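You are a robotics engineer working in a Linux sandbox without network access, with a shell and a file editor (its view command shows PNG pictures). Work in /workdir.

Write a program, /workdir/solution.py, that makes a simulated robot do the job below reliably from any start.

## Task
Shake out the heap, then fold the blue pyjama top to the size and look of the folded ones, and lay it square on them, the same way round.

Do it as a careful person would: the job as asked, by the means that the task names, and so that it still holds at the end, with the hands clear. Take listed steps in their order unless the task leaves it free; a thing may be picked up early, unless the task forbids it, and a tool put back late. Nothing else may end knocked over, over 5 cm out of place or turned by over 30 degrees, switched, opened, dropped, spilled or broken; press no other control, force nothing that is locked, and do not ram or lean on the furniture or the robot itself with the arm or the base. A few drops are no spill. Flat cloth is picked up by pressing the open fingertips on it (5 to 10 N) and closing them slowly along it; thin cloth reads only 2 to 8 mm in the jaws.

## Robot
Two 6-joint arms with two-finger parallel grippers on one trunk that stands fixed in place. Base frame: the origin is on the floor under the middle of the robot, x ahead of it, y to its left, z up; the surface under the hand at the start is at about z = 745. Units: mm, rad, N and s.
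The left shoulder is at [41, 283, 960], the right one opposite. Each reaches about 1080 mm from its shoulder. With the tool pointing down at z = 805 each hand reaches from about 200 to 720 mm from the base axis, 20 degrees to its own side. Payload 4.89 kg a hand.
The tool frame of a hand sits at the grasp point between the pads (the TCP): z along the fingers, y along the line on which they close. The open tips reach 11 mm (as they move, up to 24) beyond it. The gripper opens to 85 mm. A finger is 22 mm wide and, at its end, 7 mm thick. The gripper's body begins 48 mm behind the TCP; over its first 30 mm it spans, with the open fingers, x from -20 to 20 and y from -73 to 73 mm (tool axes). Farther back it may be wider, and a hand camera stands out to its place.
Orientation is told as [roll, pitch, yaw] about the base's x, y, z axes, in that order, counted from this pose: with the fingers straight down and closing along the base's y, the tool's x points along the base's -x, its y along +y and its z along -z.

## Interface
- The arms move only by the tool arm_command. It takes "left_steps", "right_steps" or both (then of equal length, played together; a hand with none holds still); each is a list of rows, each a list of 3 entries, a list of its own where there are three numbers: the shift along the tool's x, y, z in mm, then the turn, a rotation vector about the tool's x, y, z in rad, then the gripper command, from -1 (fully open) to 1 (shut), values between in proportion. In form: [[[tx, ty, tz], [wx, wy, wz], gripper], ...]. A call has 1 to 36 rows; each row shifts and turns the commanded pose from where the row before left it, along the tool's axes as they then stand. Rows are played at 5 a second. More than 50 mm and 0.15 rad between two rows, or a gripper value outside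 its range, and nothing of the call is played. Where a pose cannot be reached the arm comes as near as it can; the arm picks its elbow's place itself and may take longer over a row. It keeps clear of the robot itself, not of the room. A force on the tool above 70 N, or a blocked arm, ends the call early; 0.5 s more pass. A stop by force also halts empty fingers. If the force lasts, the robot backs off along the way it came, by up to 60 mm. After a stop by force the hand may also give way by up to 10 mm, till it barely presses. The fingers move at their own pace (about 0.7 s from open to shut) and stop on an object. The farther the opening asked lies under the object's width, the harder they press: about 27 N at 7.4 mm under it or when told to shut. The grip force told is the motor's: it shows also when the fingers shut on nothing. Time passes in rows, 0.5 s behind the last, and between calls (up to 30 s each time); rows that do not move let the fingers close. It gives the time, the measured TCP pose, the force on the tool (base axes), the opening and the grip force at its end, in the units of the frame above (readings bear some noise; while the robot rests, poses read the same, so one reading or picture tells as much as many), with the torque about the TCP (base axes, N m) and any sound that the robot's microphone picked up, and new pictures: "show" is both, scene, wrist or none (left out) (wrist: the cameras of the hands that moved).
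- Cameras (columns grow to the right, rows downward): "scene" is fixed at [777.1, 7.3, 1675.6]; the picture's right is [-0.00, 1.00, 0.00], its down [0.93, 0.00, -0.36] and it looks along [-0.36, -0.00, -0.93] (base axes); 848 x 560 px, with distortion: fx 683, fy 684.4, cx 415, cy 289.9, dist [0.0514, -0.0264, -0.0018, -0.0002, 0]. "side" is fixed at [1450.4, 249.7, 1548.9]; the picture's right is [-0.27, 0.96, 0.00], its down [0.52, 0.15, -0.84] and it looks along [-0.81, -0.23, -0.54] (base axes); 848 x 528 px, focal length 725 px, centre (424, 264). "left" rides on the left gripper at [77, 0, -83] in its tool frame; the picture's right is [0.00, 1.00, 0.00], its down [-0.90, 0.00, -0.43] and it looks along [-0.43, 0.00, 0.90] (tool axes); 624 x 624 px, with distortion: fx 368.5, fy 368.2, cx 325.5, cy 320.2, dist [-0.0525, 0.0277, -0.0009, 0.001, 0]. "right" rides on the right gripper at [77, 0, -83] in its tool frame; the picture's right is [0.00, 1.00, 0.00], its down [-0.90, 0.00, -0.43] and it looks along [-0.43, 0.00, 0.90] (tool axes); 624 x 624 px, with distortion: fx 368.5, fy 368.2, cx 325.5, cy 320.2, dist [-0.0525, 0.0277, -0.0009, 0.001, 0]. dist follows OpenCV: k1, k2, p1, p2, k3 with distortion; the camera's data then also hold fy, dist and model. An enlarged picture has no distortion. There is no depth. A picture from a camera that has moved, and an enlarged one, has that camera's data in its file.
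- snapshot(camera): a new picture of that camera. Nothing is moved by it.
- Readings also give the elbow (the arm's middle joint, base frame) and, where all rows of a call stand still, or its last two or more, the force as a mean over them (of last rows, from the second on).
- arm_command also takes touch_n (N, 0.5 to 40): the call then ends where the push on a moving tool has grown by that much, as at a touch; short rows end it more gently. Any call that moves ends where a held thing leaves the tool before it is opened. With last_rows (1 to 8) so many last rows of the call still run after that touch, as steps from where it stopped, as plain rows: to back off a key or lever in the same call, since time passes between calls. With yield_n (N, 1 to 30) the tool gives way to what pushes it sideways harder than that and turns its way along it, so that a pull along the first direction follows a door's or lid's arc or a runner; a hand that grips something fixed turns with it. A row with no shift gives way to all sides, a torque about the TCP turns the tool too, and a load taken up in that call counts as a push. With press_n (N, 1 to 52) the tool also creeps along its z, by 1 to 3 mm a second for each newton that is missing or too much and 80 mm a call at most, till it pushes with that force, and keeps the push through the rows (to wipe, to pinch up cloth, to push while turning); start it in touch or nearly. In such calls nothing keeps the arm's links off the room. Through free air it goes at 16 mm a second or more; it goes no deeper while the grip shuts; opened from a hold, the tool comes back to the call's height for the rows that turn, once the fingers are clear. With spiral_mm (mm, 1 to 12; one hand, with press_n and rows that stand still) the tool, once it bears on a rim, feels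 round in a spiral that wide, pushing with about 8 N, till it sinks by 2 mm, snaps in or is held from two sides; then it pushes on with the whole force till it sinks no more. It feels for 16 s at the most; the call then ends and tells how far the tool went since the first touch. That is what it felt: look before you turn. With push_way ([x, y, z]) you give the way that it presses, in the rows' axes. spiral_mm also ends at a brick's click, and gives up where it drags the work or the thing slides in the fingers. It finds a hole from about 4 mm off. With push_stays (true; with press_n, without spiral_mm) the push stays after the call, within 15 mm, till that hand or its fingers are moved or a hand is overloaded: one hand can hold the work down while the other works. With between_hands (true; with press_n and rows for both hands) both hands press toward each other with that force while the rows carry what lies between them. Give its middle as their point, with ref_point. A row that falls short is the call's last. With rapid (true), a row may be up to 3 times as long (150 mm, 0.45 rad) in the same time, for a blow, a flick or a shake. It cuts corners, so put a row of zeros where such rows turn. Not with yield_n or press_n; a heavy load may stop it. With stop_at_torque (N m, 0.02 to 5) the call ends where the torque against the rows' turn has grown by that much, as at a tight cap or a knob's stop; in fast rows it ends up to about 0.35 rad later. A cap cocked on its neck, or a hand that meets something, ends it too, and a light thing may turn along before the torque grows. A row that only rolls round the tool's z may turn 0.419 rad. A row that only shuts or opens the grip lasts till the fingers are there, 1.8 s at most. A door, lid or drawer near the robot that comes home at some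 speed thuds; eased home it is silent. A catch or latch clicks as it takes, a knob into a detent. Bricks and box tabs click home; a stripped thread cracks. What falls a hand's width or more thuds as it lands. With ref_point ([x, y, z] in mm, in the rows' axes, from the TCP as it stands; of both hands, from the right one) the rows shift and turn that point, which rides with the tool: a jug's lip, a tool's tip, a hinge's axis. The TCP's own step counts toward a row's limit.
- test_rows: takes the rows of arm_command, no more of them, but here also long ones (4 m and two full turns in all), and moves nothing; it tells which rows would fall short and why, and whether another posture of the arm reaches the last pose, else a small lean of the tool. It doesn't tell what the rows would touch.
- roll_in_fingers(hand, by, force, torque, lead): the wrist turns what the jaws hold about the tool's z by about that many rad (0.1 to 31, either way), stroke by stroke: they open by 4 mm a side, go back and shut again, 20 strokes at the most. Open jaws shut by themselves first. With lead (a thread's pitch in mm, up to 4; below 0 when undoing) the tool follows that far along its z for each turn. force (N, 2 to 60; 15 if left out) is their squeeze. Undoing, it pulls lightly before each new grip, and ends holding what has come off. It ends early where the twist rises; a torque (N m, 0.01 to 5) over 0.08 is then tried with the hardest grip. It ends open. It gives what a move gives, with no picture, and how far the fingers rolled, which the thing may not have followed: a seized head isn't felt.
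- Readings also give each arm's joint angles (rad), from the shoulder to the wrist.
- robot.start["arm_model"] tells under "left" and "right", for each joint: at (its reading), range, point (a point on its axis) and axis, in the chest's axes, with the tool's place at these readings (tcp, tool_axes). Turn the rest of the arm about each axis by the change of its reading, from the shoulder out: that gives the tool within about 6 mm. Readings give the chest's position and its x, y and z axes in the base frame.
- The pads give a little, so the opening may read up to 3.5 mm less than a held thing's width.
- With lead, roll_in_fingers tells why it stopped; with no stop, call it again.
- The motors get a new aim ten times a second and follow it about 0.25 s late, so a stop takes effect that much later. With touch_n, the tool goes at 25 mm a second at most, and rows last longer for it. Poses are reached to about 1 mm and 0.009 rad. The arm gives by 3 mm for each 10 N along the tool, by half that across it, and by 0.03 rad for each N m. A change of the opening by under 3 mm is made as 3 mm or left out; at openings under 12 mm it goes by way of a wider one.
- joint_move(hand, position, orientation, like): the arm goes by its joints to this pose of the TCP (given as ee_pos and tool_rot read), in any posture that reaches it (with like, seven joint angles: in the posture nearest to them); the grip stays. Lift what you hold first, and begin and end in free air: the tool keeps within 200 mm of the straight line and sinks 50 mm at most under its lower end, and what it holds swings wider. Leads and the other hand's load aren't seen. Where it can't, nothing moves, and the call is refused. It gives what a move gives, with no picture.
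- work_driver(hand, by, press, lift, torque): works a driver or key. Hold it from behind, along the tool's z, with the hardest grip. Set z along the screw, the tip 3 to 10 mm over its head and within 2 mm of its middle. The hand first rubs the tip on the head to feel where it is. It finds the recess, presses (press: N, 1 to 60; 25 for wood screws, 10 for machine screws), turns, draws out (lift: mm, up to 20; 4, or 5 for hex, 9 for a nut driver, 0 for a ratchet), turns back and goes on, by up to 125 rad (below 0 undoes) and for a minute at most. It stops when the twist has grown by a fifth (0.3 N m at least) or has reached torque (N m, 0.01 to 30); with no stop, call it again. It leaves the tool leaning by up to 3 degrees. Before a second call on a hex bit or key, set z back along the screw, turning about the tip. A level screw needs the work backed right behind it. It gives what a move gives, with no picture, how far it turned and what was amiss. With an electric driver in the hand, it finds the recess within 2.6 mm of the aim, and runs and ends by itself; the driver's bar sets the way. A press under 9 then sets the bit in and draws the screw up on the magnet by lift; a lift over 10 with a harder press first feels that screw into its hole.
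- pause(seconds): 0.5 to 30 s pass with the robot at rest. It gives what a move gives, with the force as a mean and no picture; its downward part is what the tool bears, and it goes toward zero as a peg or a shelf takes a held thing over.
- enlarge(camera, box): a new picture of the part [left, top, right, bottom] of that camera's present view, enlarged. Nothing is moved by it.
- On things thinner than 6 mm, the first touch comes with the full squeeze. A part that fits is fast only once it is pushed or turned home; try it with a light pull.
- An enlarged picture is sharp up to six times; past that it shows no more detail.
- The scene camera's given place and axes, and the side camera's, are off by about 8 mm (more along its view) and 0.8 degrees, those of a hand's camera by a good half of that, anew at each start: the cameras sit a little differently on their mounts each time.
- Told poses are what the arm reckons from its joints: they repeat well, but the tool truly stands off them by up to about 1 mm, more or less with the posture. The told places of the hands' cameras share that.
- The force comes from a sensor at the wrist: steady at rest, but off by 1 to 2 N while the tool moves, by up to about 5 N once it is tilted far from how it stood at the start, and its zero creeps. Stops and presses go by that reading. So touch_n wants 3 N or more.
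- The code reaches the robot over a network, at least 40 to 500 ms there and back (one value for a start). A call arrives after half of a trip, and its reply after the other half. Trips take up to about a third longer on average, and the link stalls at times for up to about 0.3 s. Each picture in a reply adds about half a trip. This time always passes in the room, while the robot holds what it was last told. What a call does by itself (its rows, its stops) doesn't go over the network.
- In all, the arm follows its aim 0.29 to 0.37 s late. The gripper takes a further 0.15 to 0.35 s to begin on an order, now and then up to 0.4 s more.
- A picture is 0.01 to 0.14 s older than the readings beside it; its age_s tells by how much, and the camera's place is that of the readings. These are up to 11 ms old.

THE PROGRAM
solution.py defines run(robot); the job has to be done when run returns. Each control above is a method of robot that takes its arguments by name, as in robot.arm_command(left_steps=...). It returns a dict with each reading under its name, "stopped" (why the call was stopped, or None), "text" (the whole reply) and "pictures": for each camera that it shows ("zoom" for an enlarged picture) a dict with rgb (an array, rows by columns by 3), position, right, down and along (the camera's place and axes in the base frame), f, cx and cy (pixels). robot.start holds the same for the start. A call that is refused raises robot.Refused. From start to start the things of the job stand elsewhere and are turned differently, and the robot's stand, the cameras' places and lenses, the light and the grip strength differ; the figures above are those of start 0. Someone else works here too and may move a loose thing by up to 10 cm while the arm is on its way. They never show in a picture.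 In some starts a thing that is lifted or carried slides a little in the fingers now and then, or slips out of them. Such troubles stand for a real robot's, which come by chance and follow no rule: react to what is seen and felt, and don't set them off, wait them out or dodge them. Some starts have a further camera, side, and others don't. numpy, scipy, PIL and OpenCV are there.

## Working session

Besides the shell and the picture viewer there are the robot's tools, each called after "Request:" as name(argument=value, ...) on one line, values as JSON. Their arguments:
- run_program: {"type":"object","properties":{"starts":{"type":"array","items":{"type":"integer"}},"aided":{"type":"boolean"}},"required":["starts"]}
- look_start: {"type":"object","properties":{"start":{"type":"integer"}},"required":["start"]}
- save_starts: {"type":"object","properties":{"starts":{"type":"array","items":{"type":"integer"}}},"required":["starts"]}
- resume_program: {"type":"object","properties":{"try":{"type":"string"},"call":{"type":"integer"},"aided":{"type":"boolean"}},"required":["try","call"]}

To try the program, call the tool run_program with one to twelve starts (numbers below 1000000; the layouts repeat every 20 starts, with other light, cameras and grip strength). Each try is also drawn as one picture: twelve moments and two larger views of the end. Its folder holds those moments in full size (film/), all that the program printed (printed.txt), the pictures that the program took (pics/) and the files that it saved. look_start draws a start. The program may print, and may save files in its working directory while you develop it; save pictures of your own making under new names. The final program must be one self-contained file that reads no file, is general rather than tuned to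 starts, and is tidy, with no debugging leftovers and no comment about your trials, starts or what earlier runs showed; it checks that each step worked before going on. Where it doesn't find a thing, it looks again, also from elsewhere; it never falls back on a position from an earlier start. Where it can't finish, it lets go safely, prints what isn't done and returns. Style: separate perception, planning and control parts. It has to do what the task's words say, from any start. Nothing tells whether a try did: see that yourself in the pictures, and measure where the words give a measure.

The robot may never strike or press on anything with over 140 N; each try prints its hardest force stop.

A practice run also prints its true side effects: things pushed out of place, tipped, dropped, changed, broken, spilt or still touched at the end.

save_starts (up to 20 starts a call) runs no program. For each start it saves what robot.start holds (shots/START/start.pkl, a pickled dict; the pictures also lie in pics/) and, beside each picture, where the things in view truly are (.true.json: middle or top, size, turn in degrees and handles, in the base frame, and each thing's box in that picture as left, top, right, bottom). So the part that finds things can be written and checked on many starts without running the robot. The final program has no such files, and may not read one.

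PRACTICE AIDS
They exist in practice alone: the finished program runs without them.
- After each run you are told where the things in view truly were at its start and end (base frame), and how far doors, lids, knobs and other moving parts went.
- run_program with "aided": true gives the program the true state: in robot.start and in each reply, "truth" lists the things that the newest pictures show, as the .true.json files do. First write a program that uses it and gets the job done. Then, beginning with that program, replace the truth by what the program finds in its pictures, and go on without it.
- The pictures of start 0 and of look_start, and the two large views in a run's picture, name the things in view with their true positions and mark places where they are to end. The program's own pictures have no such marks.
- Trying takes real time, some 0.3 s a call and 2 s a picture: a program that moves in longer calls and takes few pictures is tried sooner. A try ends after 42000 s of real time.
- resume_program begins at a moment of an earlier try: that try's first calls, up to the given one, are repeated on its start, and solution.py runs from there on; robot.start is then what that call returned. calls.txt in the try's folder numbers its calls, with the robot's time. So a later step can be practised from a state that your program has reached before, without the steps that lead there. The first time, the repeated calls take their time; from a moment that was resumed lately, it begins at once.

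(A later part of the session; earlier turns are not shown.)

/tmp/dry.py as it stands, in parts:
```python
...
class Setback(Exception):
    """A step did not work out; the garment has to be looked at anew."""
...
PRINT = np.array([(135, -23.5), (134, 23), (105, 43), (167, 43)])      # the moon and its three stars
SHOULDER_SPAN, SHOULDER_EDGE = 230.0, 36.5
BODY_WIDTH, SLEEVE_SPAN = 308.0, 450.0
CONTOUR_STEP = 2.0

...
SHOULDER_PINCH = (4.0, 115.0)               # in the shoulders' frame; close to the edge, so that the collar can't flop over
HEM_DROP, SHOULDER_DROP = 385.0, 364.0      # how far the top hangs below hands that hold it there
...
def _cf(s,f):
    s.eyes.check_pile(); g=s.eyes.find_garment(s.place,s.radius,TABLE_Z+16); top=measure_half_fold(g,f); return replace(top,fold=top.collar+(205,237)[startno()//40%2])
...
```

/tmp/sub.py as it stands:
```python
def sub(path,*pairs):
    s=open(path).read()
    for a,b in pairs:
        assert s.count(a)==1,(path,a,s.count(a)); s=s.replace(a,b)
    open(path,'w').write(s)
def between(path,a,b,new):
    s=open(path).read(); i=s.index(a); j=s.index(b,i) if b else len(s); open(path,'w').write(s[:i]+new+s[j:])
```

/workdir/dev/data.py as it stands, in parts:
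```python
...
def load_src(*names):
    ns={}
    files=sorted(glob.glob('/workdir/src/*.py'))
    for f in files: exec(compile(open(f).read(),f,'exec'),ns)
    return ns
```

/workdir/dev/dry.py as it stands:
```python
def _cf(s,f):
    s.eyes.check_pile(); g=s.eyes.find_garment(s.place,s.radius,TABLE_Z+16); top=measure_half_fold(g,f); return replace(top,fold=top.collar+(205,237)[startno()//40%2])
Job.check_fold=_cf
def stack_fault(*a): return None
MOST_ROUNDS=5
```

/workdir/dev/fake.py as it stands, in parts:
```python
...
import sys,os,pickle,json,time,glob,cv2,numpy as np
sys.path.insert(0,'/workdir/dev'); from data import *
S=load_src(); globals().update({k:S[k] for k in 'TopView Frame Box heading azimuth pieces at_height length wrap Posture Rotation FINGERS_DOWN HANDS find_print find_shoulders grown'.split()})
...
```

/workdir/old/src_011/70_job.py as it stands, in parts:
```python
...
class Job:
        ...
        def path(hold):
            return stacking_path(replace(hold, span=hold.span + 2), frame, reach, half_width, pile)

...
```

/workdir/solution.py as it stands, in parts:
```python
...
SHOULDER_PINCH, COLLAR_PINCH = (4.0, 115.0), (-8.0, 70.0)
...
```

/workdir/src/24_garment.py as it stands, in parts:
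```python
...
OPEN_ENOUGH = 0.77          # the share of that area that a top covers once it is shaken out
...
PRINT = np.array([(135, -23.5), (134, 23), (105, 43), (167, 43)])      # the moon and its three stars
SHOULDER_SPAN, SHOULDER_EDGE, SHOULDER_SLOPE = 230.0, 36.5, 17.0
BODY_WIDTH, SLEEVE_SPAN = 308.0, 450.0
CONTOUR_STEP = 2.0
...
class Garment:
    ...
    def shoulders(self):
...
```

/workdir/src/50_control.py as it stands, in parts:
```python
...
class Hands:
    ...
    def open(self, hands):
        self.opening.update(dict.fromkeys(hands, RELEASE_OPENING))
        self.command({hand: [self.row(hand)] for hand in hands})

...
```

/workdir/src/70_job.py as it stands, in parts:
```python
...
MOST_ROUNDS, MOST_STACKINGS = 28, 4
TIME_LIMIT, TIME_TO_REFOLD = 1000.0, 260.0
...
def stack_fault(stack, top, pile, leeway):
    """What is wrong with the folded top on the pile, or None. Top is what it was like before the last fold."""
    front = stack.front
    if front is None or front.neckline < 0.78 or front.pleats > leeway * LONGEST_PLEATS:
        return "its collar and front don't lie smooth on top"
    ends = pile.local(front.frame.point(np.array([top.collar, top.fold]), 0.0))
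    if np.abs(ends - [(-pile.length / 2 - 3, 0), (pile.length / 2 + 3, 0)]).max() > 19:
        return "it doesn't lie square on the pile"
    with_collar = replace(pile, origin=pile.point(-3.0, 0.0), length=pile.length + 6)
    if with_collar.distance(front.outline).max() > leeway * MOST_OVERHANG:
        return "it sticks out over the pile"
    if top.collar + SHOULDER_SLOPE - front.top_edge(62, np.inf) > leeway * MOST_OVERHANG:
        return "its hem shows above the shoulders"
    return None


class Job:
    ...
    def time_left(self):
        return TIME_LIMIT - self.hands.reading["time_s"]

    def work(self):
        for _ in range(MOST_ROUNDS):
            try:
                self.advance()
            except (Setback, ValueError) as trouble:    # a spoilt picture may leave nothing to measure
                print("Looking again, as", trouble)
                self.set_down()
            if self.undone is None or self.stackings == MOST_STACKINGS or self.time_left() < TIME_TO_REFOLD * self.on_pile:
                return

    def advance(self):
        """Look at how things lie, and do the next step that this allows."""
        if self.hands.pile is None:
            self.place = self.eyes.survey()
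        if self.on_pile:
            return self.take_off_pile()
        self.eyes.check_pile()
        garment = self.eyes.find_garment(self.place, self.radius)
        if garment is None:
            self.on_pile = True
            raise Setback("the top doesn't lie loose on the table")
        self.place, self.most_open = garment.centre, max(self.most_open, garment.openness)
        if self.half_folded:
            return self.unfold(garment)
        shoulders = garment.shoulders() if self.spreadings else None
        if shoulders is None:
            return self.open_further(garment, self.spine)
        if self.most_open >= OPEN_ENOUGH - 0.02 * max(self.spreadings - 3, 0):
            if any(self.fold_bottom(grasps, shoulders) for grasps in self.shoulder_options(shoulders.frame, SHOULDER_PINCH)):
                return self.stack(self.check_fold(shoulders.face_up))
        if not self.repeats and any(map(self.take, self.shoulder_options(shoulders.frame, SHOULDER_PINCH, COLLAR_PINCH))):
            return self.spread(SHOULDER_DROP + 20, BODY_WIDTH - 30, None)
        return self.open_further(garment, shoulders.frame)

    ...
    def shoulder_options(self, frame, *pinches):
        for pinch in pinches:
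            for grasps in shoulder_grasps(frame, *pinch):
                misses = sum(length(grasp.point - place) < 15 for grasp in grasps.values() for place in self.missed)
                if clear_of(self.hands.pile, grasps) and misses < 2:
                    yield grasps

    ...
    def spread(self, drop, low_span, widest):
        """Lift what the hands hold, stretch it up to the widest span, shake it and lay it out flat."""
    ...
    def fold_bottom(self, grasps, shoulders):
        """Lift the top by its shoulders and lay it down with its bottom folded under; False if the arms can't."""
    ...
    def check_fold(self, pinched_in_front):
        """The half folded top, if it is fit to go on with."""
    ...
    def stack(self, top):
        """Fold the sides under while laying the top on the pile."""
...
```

View /tmp/m.png

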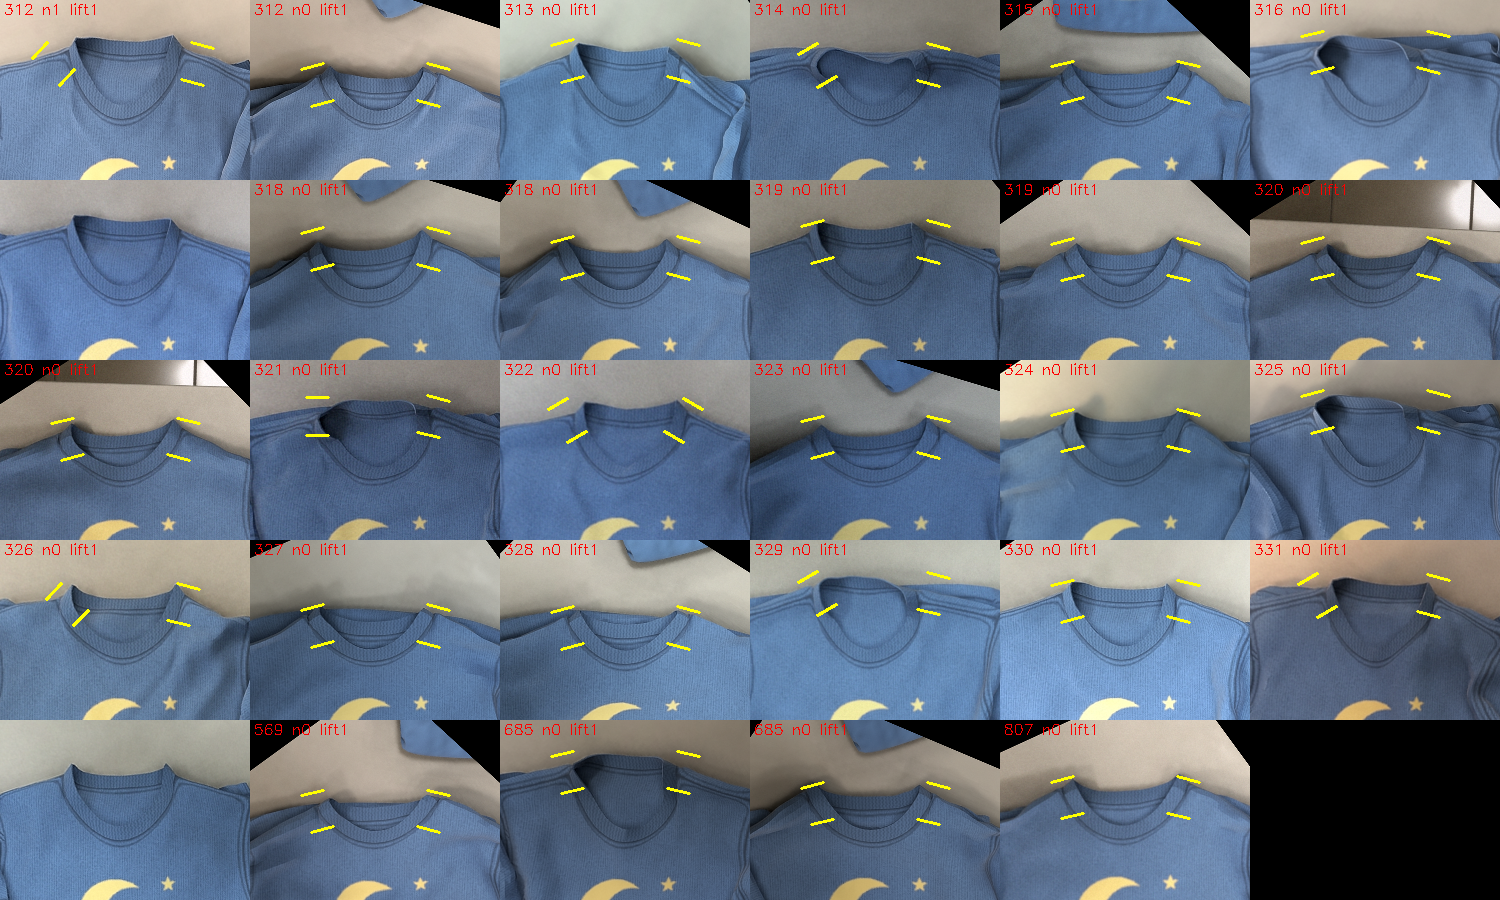

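```bash
cd /workdir; cat > /tmp/p.py <<'EOF'
import sys; sys.path.insert(0,'/workdir/dev')
from sub import *
D='/workdir/src/'
sub(D+'70_job.py',
('''            if self.undone is None or self.stackings == MOST_STACKINGS or self.time_left() < TIME_TO_REFOLD * self.on_pile:
''','''            out_of_time = self.time_left() < (TIME_TO_REFOLD if self.on_pile else 0)
            if self.undone is None or self.stackings == MOST_STACKINGS or out_of_time:
'''),
('''        if self.most_open >= OPEN_ENOUGH - 0.02 * max(self.spreadings - 3, 0):
            if any(self.fold_bottom(grasps, shoulders) for grasps in self.shoulder_options(shoulders.frame, SHOULDER_PINCH)):
                return self.stack(self.check_fold(shoulders.face_up))
        if not self.repeats and any(map(self.take, self.shoulder_options(shoulders.frame, SHOULDER_PINCH, COLLAR_PINCH))):
            return self.spread(SHOULDER_DROP + 20, BODY_WIDTH - 30, None)
''','''        options = partial(self.shoulder_options, shoulders.frame, SHOULDER_PINCH)
        open_enough = self.most_open >= OPEN_ENOUGH - 0.02 * max(self.spreadings - 3, 0)
        if open_enough and any(self.fold_bottom(grasps, shoulders) for grasps in options()):
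            return self.stack(self.check_fold(shoulders.face_up))
        if not self.repeats and any(map(self.take, options(COLLAR_PINCH))):
            return self.spread(SHOULDER_DROP + 20, BODY_WIDTH - 30, None)
'''),
('''    if top.collar + SHOULDER_SLOPE - front''','''    if top.collar + COLLAR_RISE - front'''))
sub(D+'24_garment.py',('SHOULDER_SPAN, SHOULDER_EDGE, SHOULDER_SLOPE = 230.0, 36.5, 17.0\n','SHOULDER_SPAN, SHOULDER_EDGE = 230.0, 36.5\nCOLLAR_RISE = 17.0          # of its points, above the shoulders beside them\n'))
EOF
python3 /tmp/p.py; awk 'length>122{print FILENAME": "FNR": "length}' src/*.py; sed -n '1,12p;128,260p' src/70_job.py; cat dev/dry.py > dev/dry2.py; cat >> dev/dry2.py <<'EOF'
def _cf2(s,f):
    top=_cf(s,f)
    if not s.smoothings: s.smoothings=1; raise Setback('forced')
    return top
Job.check_fold=_cf2
MOST_ROUNDS=4
EOF
bash dev/mk.sh dev/dry.py; timeout 250 python3 dev/fake.py /workdir/solution.py 0 25 7 2>&1 | tail; bash dev/mk.sh dev/dry2.py; timeout 250 python3 dev/fake.py /workdir/solution.py 8 2>&1 | tail -5; grep -E "STEP|TAKE|PRINT" /tmp/f_start8/log.txt | cut -c1-150
```

```text
# ---------------------------------------------------------------------------
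# The job
# ---------------------------------------------------------------------------

MOST_ROUNDS, MOST_STACKINGS = 28, 4
TIME_LIMIT, TIME_TO_REFOLD = 1000.0, 260.0
DEEPEST_WRINKLES, MOST_TUCKED = 0.021, 9.0
LONGEST_PLEATS, MOST_OVERHANG = 90.0, 14.5


        options = shoulder_grasps(front.frame, 32.0, 62.0, pile.top + 12) if front else []
        options += [{hand: Grasp(pile.origin, pile.axis, 90, pile.top + 12)} for hand in HANDS]
        if not any(self.take(grasps) for grasps in options):
            raise Setback("the arms can't get at the cloth on the pile")
        self.undone = "the top is neither folded nor laid on the pile"
        self.spread(HEM_DROP, BODY_WIDTH - 30, None)

    def spread(self, drop, low_span, widest):
        """Lift what the hands hold, stretch it up to the widest span, shake it and lay it out flat."""
        hands, table, pile = self.hands, self.eyes.table, self.hands.pile
        hold = hands.hold()
        hands.move(lifting_path(hold, hanging_place(table, pile), (drop or 370) + 25))
        hold = hands.pull_taut(widest) if widest and len(hold.yaws) == 2 else hands.hold()
        hands.shake(hold, 1 if drop else 2)
        self.lay_out(hold, drop or np.clip(0.8 * FLAT_AREA / max(hold.span, 1), 320, 410), low_span)
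        self.spreadings += 1

    def lay_out(self, hold, drop, low_span):
        paths = spreading_paths(hold, drop, low_span, self.eyes.table, self.hands.pile)
        route = self.hands.first_route(paths, "there is no room to lay the cloth out")
        self.hands.follow(route, shift=42)
        hand = next(iter(hold.yaws))
        touchdown = [station for station in route if station[hand].point[2] > TABLE_Z + drop - 40][-1]
        self.release((Hold.of(touchdown, hold.yaws).centre + self.hands.hold().centre) / 2, WIDE_VIEW)

    def release(self, place, radius, brushing=None):
        holding, aims = self.hands.holding(), self.hands.aims()
        self.place, self.radius, self.spine, self.half_folded = place, radius, None, False
        self.last_held, self.missed = [aims[hand].point[:2] for hand in holding], []
        if brushing is None:
            self.hands.let_go(holding)
        else:
            self.hands.brush_off(brushing)

    def folded_size(self):
        """The length that the top is to get, and how far from its middle the sides are folded."""
        return self.hands.pile.length + 7, self.hands.pile.width / 2 - 2.5

    def can_stack(self, top):
        """Whether the arms could go on from a half folded top, even if it came to lie a little off."""
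        pile, half_width = self.hands.pile, self.folded_size()[1]
        for error in (-15.0, 15.0):
            off = replace(top, frame=Frame(top.frame.point(error, 0.0), top.frame.axis))
            path = partial(stacking_path, top=off, half_width=half_width, pile=pile)
            if not any(self.hands.reach_for(grasps, wrap(pile.axis - top.frame.axis), path)
                       for grasps in islice(side_grasps(off, half_width, pile), 1)):
                return False
        return True

    def fold_bottom(self, grasps, shoulders):
        """Lift the top by its shoulders and lay it down with its bottom folded under; False if the arms can't."""
        hands, table, pile = self.hands, self.eyes.table, self.hands.pile
        facing = shoulders.facing(bar_of(grasps))
        lifting_place = (self.place + hanging_place(table, pile)) / 2
        folded_length = self.folded_size()[0] + self.length_trim + FRONT_PINCH_LOSS * shoulders.face_up
        for top in islice(filter(self.can_stack, bottom_fold_places(facing, folded_length, table, pile)), 4):
            path = partial(bottom_fold_path, top=top, facing=facing, lifting_place=lifting_place)
            if self.take(grasps, wrap(top.frame.axis + 90 * facing - 90) + 90 - bar_of(grasps), path):
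                self.undone = "the top is neither folded nor laid on the pile"
                waypoints = path(hands.hold())
                hands.move(waypoints[:3], rest=2)
                hands.move(waypoints[3:], shift=32)
                # Shoulders that were pinched from behind roll over to the front.
                brushing = None if shoulders.face_up else top.frame.axis + 180
                self.release(top.frame.point(0.4 * top.fold, 0.0), 210.0, brushing)
                self.half_folded = True
                return True
        return False

    def check_fold(self, pinched_in_front):
        """The half folded top, if it is fit to go on with."""
        self.eyes.check_pile()
        garment = self.eyes.find_garment(self.place, self.radius, TABLE_Z + 16)
        if garment is None:
            raise Setback("the top isn't where it was folded")
        self.place, top = garment.centre, measure_half_fold(garment, pinched_in_front)
        if self.time_left() < TIME_TO_REFOLD:
            return top
        if max(garment.front.wrinkles / DEEPEST_WRINKLES, top.tucked / MOST_TUCKED) > 1 + 0.5 * self.smoothings:
            self.smoothings += 1
            raise Setback("the front is wrinkled or its collar is bent under")
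        excess = top.fold - top.collar - self.folded_size()[0]
        if not -16 <= excess <= 13:
            self.length_trim = np.clip(self.length_trim - 0.6 * excess, -15, 15)
            raise Setback("the folded length is off by %d mm" % excess)
        return top

    def stack(self, top):
        """Fold the sides under while laying the top on the pile."""
        hands, pile, half_width = self.hands, self.hands.pile, self.folded_size()[1]
        path = partial(stacking_path, top=top, half_width=half_width, pile=pile)
        turn = wrap(pile.axis - top.frame.axis)
        if not any(self.take(grasps, turn, path) for grasps in side_grasps(top, half_width, pile)):
            raise Setback("the arms can't get at the folded top's side")
        waypoints = path(hands.hold())
        hands.move(waypoints[:3], shift=38, rest=2)
        hands.move(waypoints[3:], shift=30)
        self.on_pile, self.stackings = True, self.stackings + 1
        self.release(pile.origin, WIDE_VIEW)
        hands.pat()
        fault = stack_fault(self.eyes.see_stack(), top, pile, 1.0 if self.stackings == 1 else 1.25)
        self.undone = fault and "the folded top lies on the pile, but " + fault
        if fault:
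            raise Setback(fault)

    def set_down(self):
        """Leave on the table whatever the hands still hold, and get them clear of it."""
        hands = self.hands
        try:
            holding = hands.holding()
            if any(hands.aims()[hand].point[2] > hands.pile.top + 60 for hand in holding):
                if len(holding) == 1:
                    hands.let_go([OTHER[holding[0]]])
                    hands.travel([[{OTHER[holding[0]]: PARKED[OTHER[holding[0]]]}]])
                self.lay_out(hands.hold(), 410.0, BODY_WIDTH - 30)
        except Setback as trouble:
            print("Letting go here, as", trouble)
        try:
            low = [hand for hand in HANDS if hands.opening[hand] == 0 or hands.aims()[hand].point[2] < HOVER_Z + 40]
            if low:
                hands.let_go(low)
        except Setback as trouble:
            print("The hands aren't clear, as", trouble)


def run(robot):
    job = Job(robot)
    job.work()
    print("Not done: %s." % job.undone if job.undone else "The top lies folded on the pile.")
    sleeves [769. 116.] -5 bar 85;    flat [ 716. -211.] 15 bar 105;    half [ 661. -319.] 45 bar 135;    packet [428. -69.] 42 bar 42;The top lies folded on the pile.
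== end 0 145.8 60 cpu 7.4
    sleeves [755. 325.] -45 bar 45;    back [726. 334.] -45 bar 45;    half [859. 181.] 135 bar 45;    packet [ 517. -150.] 47 bar 47;The top lies folded on the pile.
== end 25 150.8 59 cpu 7.3
    sleeves [ 768. -207.] 15 bar 105;    flat [ 726. -314.] 45 bar 135;   !! reach left [877.  27. 895.]
    half [ 792. -248.] 60 bar 150;    packet [511. -85.] 59 bar 59;The top lies folded on the pile.
== end 7 144.5 59 cpu 8.0
    sleeves [ 769. -247.] 15 bar 105;    flat [722. 304.] -35 bar 55;    half [730.  17.] 25 bar 115;Looking again, as forced
    packet [848. -22.] -45 bar 135;Not done: the top is neither folded nor laid on the pile.
== end 8 145.2 58 cpu 6.9
TAKE {'left': ([702, -210], 118, -152, [0, 0]), 'right': ([701, -394], -119, -14, [0, 0])}
STEP spread [None, 278.0, 460.0]
TAKE {'left': ([757, -124], 154, -116, [0, 0]), 'right': ([822, -381], -122, -32, [0, 0])}
STEP spread [385.0, 230.0, 320.0]
STEP fold_bottom []
TAKE {'left': ([793, 397], -50, 40, [0, 0]), 'right': ([660, 209], -20, 70, [0, 0])}
PRINT Looking again, as forced
STEP set_down []
TAKE {'left': ([721, 71], 10, -80, [0, 0]), 'right': ([770, -34], 40, 130, [-3, 3])}
STEP spread [385.0, 278.0, None]
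PRINT Not done: the top is neither folded nor laid on the pile.
```

```bash
cd /workdir; cat src/*.py > solution.py; cp solution.py old/solution_029.py; cp -r src old/src_029; tail -5 solution.py; grep -c pickle solution.py
```

```text
def run(robot):
    job = Job(robot)
    job.work()
    print("Not done: %s." % job.undone if job.undone else "The top lies folded on the pile.")
0
```

Request:
run_program(starts=[340,344,345,347,348,349,350,352,355,363,367,368], aided=false)

```text
start 340: the program ran to its end; ended at 177 s after 110 calls; force stops 0; side effects: none; picture: runs/029_start340/film.png
truly, at the start (base frame, mm): blue pyjama top middle [728.0, -218.0, 777.0], its own corners (two of the hem, then the upper outer ends) [[799.0, -268.0, 747.0], [731.0, -227.0, 746.0], [764.0, -114.0, 746.0], [716.0, -311.0, 746.0]], the middle of its top edge [684.0, -135.0, 747.0], 20% lying open; folded pyjama top middle [519.0, 32.0, 776.0], turned 129.0 degrees; folded pyjama top middle [511.0, 32.0, 755.0], turned 126.0 degrees
truly, at the end (base frame, mm): blue pyjama top middle [528.0, 33.0, 800.0], its own corners (two of the hem, then the upper outer ends) [[471.0, -37.0, 788.0], [454.0, 10.0, 794.0], [533.0, 8.0, 810.0], [498.0, 32.0, 791.0]], the middle of its top edge [437.0, -28.0, 788.0], 28% lying open; folded pyjama top middle [519.0, 32.0, 776.0], turned 129.0 degrees; folded pyjama top middle [511.0, 32.0, 755.0], turned 126.0 degrees
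The top lies folded on the pile.

start 344: the program ran to its end; ended at 176 s after 110 calls; force stops 0; side effects: none; picture: runs/029_start344/film.png
truly, at the start (base frame, mm): blue pyjama top middle [707.0, -241.0, 777.0], its own corners (two of the hem, then the upper outer ends) [[636.0, -192.0, 747.0], [704.0, -233.0, 746.0], [672.0, -345.0, 746.0], [719.0, -149.0, 746.0]], the middle of its top edge [751.0, -325.0, 747.0], 21% lying open; folded pyjama top middle [544.0, -78.0, 776.0], turned 132.0 degrees; folded pyjama top middle [535.0, -78.0, 755.0], turned 129.0 degrees
truly, at the end (base frame, mm): blue pyjama top middle [557.0, -79.0, 799.0], its own corners (two of the hem, then the upper outer ends) [[487.0, -122.0, 788.0], [474.0, -122.0, 788.0], [577.0, -116.0, 801.0], [518.0, -72.0, 787.0]], the middle of its top edge [457.0, -153.0, 792.0], 28% lying open; folded pyjama top middle [544.0, -78.0, 776.0], turned 132.0 degrees; folded pyjama top middle [535.0, -78.0, 755.0], turned 129.0 degrees
The top lies folded on the pile.

start 345: the program ran to its end; ended at 337 s after 194 calls; force stops 0; side effects: none; picture: runs/029_start345/film.png
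truly, at the start (base frame, mm): blue pyjama top middle [779.0, -236.0, 777.0], its own corners (two of the hem, then the upper outer ends) [[816.0, -212.0, 746.0], [795.0, -260.0, 747.0], [707.0, -324.0, 746.0], [767.0, -170.0, 746.0]], the middle of its top edge [752.0, -259.0, 789.0], 19% lying open; folded pyjama top middle [597.0, -40.0, 776.0], turned 135.0 degrees; folded pyjama top middle [589.0, -40.0, 755.0], turned 132.0 degrees
truly, at the end (base frame, mm): blue pyjama top middle [607.0, -34.0, 799.0], its own corners (two of the hem, then the upper outer ends) [[562.0, -125.0, 788.0], [507.0, -68.0, 788.0], [605.0, -62.0, 797.0], [584.0, -32.0, 787.0]], the middle of its top edge [518.0, -121.0, 797.0], 30% lying open; folded pyjama top middle [597.0, -40.0, 776.0], turned 135.0 degrees; folded pyjama top middle [589.0, -40.0, 755.0], turned 132.0 degrees
The top lies folded on the pile.

start 347: the program ran to its end; ended at 171 s after 109 calls; force stops 0; side effects: none; picture: runs/029_start347/film.png
truly, at the start (base frame, mm): blue pyjama top middle [728.0, -218.0, 777.0], its own corners (two of the hem, then the upper outer ends) [[799.0, -268.0, 747.0], [731.0, -227.0, 746.0], [764.0, -114.0, 746.0], [716.0, -311.0, 746.0]], the middle of its top edge [684.0, -135.0, 747.0], 20% lying open; folded pyjama top middle [566.0, 38.0, 776.0], turned 147.0 degrees; folded pyjama top middle [558.0, 36.0, 755.0], turned 145.0 degrees
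truly, at the end (base frame, mm): blue pyjama top middle [575.0, 40.0, 799.0], its own corners (two of the hem, then the upper outer ends) [[548.0, -63.0, 788.0], [487.0, 2.0, 803.0], [590.0, 9.0, 797.0], [563.0, 35.0, 797.0]], the middle of its top edge [510.0, -44.0, 790.0], 28% lying open; folded pyjama top middle [566.0, 38.0, 776.0], turned 147.0 degrees; folded pyjama top middle [558.0, 36.0, 755.0], turned 145.0 degrees
The top lies folded on the pile.

start 348: the program ran to its end; ended at 179 s after 108 calls; force stops 0; side effects: none; picture: runs/029_start348/film.png
truly, at the start (base frame, mm): blue pyjama top middle [728.0, -289.0, 777.0], its own corners (two of the hem, then the upper outer ends) [[799.0, -339.0, 747.0], [731.0, -297.0, 746.0], [764.0, -185.0, 746.0], [716.0, -381.0, 746.0]], the middle of its top edge [684.0, -206.0, 747.0], 20% lying open; folded pyjama top middle [565.0, -16.0, 776.0], turned 142.0 degrees; folded pyjama top middle [557.0, -18.0, 755.0], turned 139.0 degrees
truly, at the end (base frame, mm): blue pyjama top middle [572.0, -12.0, 800.0], its own corners (two of the hem, then the upper outer ends) [[531.0, -103.0, 795.0], [506.0, -39.0, 805.0], [584.0, -58.0, 801.0], [548.0, -19.0, 788.0]], the middle of its top edge [505.0, -86.0, 791.0], 27% lying open; folded pyjama top middle [565.0, -16.0, 776.0], turned 142.0 degrees; folded pyjama top middle [557.0, -18.0, 755.0], turned 139.0 degrees
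The top lies folded on the pile.

start 349: the program ran to its end; ended at 504 s after 303 calls; force stops 0; side effects: none; picture: runs/029_start349/film.png
truly, at the start (base frame, mm): blue pyjama top middle [727.0, -224.0, 777.0], its own corners (two of the hem, then the upper outer ends) [[690.0, -247.0, 746.0], [711.0, -199.0, 747.0], [799.0, -135.0, 746.0], [739.0, -289.0, 746.0]], the middle of its top edge [754.0, -201.0, 789.0], 20% lying open; folded pyjama top middle [505.0, 20.0, 776.0], turned 134.0 degrees; folded pyjama top middle [497.0, 20.0, 755.0], turned 131.0 degrees
truly, at the end (base frame, mm): blue pyjama top middle [517.0, 25.0, 802.0], its own corners (two of the hem, then the upper outer ends) [[480.0, -15.0, 806.0], [447.0, -14.0, 795.0], [523.0, -14.0, 799.0], [465.0, 12.0, 793.0]], the middle of its top edge [421.0, -60.0, 788.0], 28% lying open; folded pyjama top middle [505.0, 20.0, 776.0], turned 134.0 degrees; folded pyjama top middle [497.0, 20.0, 755.0], turned 131.0 degrees
The top lies folded on the pile.

start 350: the program ran to its end; ended at 410 s after 242 calls; force stops 0; side effects: none; picture: runs/029_start350/film.png
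truly, at the start (base frame, mm): blue pyjama top middle [672.0, -277.0, 777.0], its own corners (two of the hem, then the upper outer ends) [[601.0, -227.0, 747.0], [669.0, -268.0, 746.0], [636.0, -380.0, 746.0], [684.0, -184.0, 746.0]], the middle of its top edge [716.0, -360.0, 747.0], 21% lying open; folded pyjama top middle [438.0, -58.0, 776.0], turned 134.0 degrees; folded pyjama top middle [430.0, -59.0, 755.0], turned 131.0 degrees
truly, at the end (base frame, mm): blue pyjama top middle [450.0, -45.0, 799.0], its own corners (two of the hem, then the upper outer ends) [[394.0, -102.0, 790.0], [361.0, -24.0, 803.0], [468.0, -48.0, 805.0], [431.0, -64.0, 787.0]], the middle of its top edge [367.0, -124.0, 791.0], 29% lying open; folded pyjama top middle [438.0, -59.0, 776.0], turned 134.0 degrees; folded pyjama top middle [430.0, -59.0, 755.0], turned 131.0 degrees
Looking again, as it sticks out over the pile
The top lies folded on the pile.

start 352: the program ran to its end; ended at 191 s after 110 calls; force stops 0; side effects: none; picture: runs/029_start352/film.png
truly, at the start (base frame, mm): blue pyjama top middle [778.0, -241.0, 777.0], its own corners (two of the hem, then the upper outer ends) [[707.0, -192.0, 747.0], [775.0, -233.0, 746.0], [742.0, -345.0, 746.0], [790.0, -149.0, 746.0]], the middle of its top edge [822.0, -325.0, 747.0], 21% lying open; folded pyjama top middle [589.0, -11.0, 776.0], turned 141.0 degrees; folded pyjama top middle [581.0, -12.0, 755.0], turned 138.0 degrees
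truly, at the end (base frame, mm): blue pyjama top middle [597.0, -11.0, 801.0], its own corners (two of the hem, then the upper outer ends) [[543.0, -55.0, 788.0], [509.0, -74.0, 788.0], [621.0, -45.0, 805.0], [563.0, -13.0, 790.0]], the middle of its top edge [508.0, -101.0, 791.0], 28% lying open; folded pyjama top middle [589.0, -11.0, 776.0], turned 141.0 degrees; folded pyjama top middle [581.0, -12.0, 755.0], turned 138.0 degrees
The top lies folded on the pile.

start 355: the program ran to its end; ended at 169 s after 110 calls; force stops 0; side effects: none; picture: runs/029_start355/film.png
truly, at the start (base frame, mm): blue pyjama top middle [728.0, -218.0, 777.0], its own corners (two of the hem, then the upper outer ends) [[799.0, -268.0, 747.0], [731.0, -227.0, 746.0], [764.0, -114.0, 746.0], [716.0, -311.0, 746.0]], the middle of its top edge [684.0, -135.0, 747.0], 20% lying open; folded pyjama top middle [572.0, -19.0, 776.0], turned 135.0 degrees; folded pyjama top middle [564.0, -19.0, 755.0], turned 132.0 degrees
truly, at the end (base frame, mm): blue pyjama top middle [580.0, -12.0, 801.0], its own corners (two of the hem, then the upper outer ends) [[512.0, -51.0, 797.0], [492.0, -49.0, 792.0], [597.0, -31.0, 800.0], [563.0, -7.0, 797.0]], the middle of its top edge [505.0, -87.0, 798.0], 26% lying open; folded pyjama top middle [572.0, -19.0, 776.0], turned 135.0 degrees; folded pyjama top middle [564.0, -19.0, 755.0], turned 132.0 degrees
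The top lies folded on the pile.

start 363: the program ran to its end; ended at 462 s after 217 calls; force stops 0; side effects: none; picture: runs/029_start363/film.png
truly, at the start (base frame, mm): blue pyjama top middle [727.0, -224.0, 777.0], its own corners (two of the hem, then the upper outer ends) [[690.0, -247.0, 746.0], [711.0, -199.0, 747.0], [799.0, -135.0, 746.0], [739.0, -289.0, 746.0]], the middle of its top edge [754.0, -201.0, 789.0], 20% lying open; folded pyjama top middle [594.0, -14.0, 776.0], turned 147.0 degrees; folded pyjama top middle [586.0, -16.0, 755.0], turned 144.0 degrees
truly, at the end (base frame, mm): blue pyjama top middle [600.0, -16.0, 800.0], its own corners (two of the hem, then the upper outer ends) [[559.0, -91.0, 788.0], [516.0, -76.0, 788.0], [623.0, -54.0, 800.0], [563.0, -20.0, 787.0]], the middle of its top edge [530.0, -109.0, 793.0], 28% lying open; folded pyjama top middle [594.0, -14.0, 776.0], turned 147.0 degrees; folded pyjama top middle [586.0, -16.0, 755.0], turned 144.0 degrees
The top lies folded on the pile.

start 367: the program ran to its end; ended at 189 s after 111 calls; force stops 0; side effects: none; picture: runs/029_start367/film.png
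truly, at the start (base frame, mm): blue pyjama top middle [728.0, -218.0, 777.0], its own corners (two of the hem, then the upper outer ends) [[799.0, -268.0, 747.0], [731.0, -227.0, 746.0], [764.0, -114.0, 746.0], [716.0, -311.0, 746.0]], the middle of its top edge [684.0, -135.0, 747.0], 20% lying open; folded pyjama top middle [566.0, 38.0, 776.0], turned 147.0 degrees; folded pyjama top middle [558.0, 36.0, 755.0], turned 145.0 degrees
truly, at the end (base frame, mm): blue pyjama top middle [577.0, 53.0, 801.0], its own corners (two of the hem, then the upper outer ends) [[537.0, 18.0, 788.0], [510.0, 4.0, 800.0], [599.0, 22.0, 803.0], [561.0, 32.0, 787.0]], the middle of its top edge [523.0, -43.0, 788.0], 27% lying open; folded pyjama top middle [566.0, 38.0, 776.0], turned 147.0 degrees; folded pyjama top middle [558.0, 36.0, 755.0], turned 145.0 degrees
The top lies folded on the pile.

start 368: the program ran to its end; ended at 182 s after 108 calls; force stops 0; side effects: none; picture: runs/029_start368/film.png
truly, at the start (base frame, mm): blue pyjama top middle [728.0, -289.0, 777.0], its own corners (two of the hem, then the upper outer ends) [[799.0, -339.0, 747.0], [731.0, -297.0, 746.0], [764.0, -185.0, 746.0], [716.0, -381.0, 746.0]], the middle of its top edge [684.0, -206.0, 747.0], 20% lying open; folded pyjama top middle [565.0, -16.0, 776.0], turned 142.0 degrees; folded pyjama top middle [557.0, -18.0, 755.0], turned 139.0 degrees
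truly, at the end (base frame, mm): blue pyjama top middle [573.0, -6.0, 800.0], its own corners (two of the hem, then the upper outer ends) [[533.0, -83.0, 793.0], [511.0, -23.0, 805.0], [592.0, -29.0, 796.0], [540.0, -10.0, 794.0]], the middle of its top edge [509.0, -83.0, 790.0], 26% lying open; folded pyjama top middle [565.0, -16.0, 776.0], turned 142.0 degrees; folded pyjama top middle [557.0, -18.0, 755.0], turned 139.0 degrees
The top lies folded on the pile.
```

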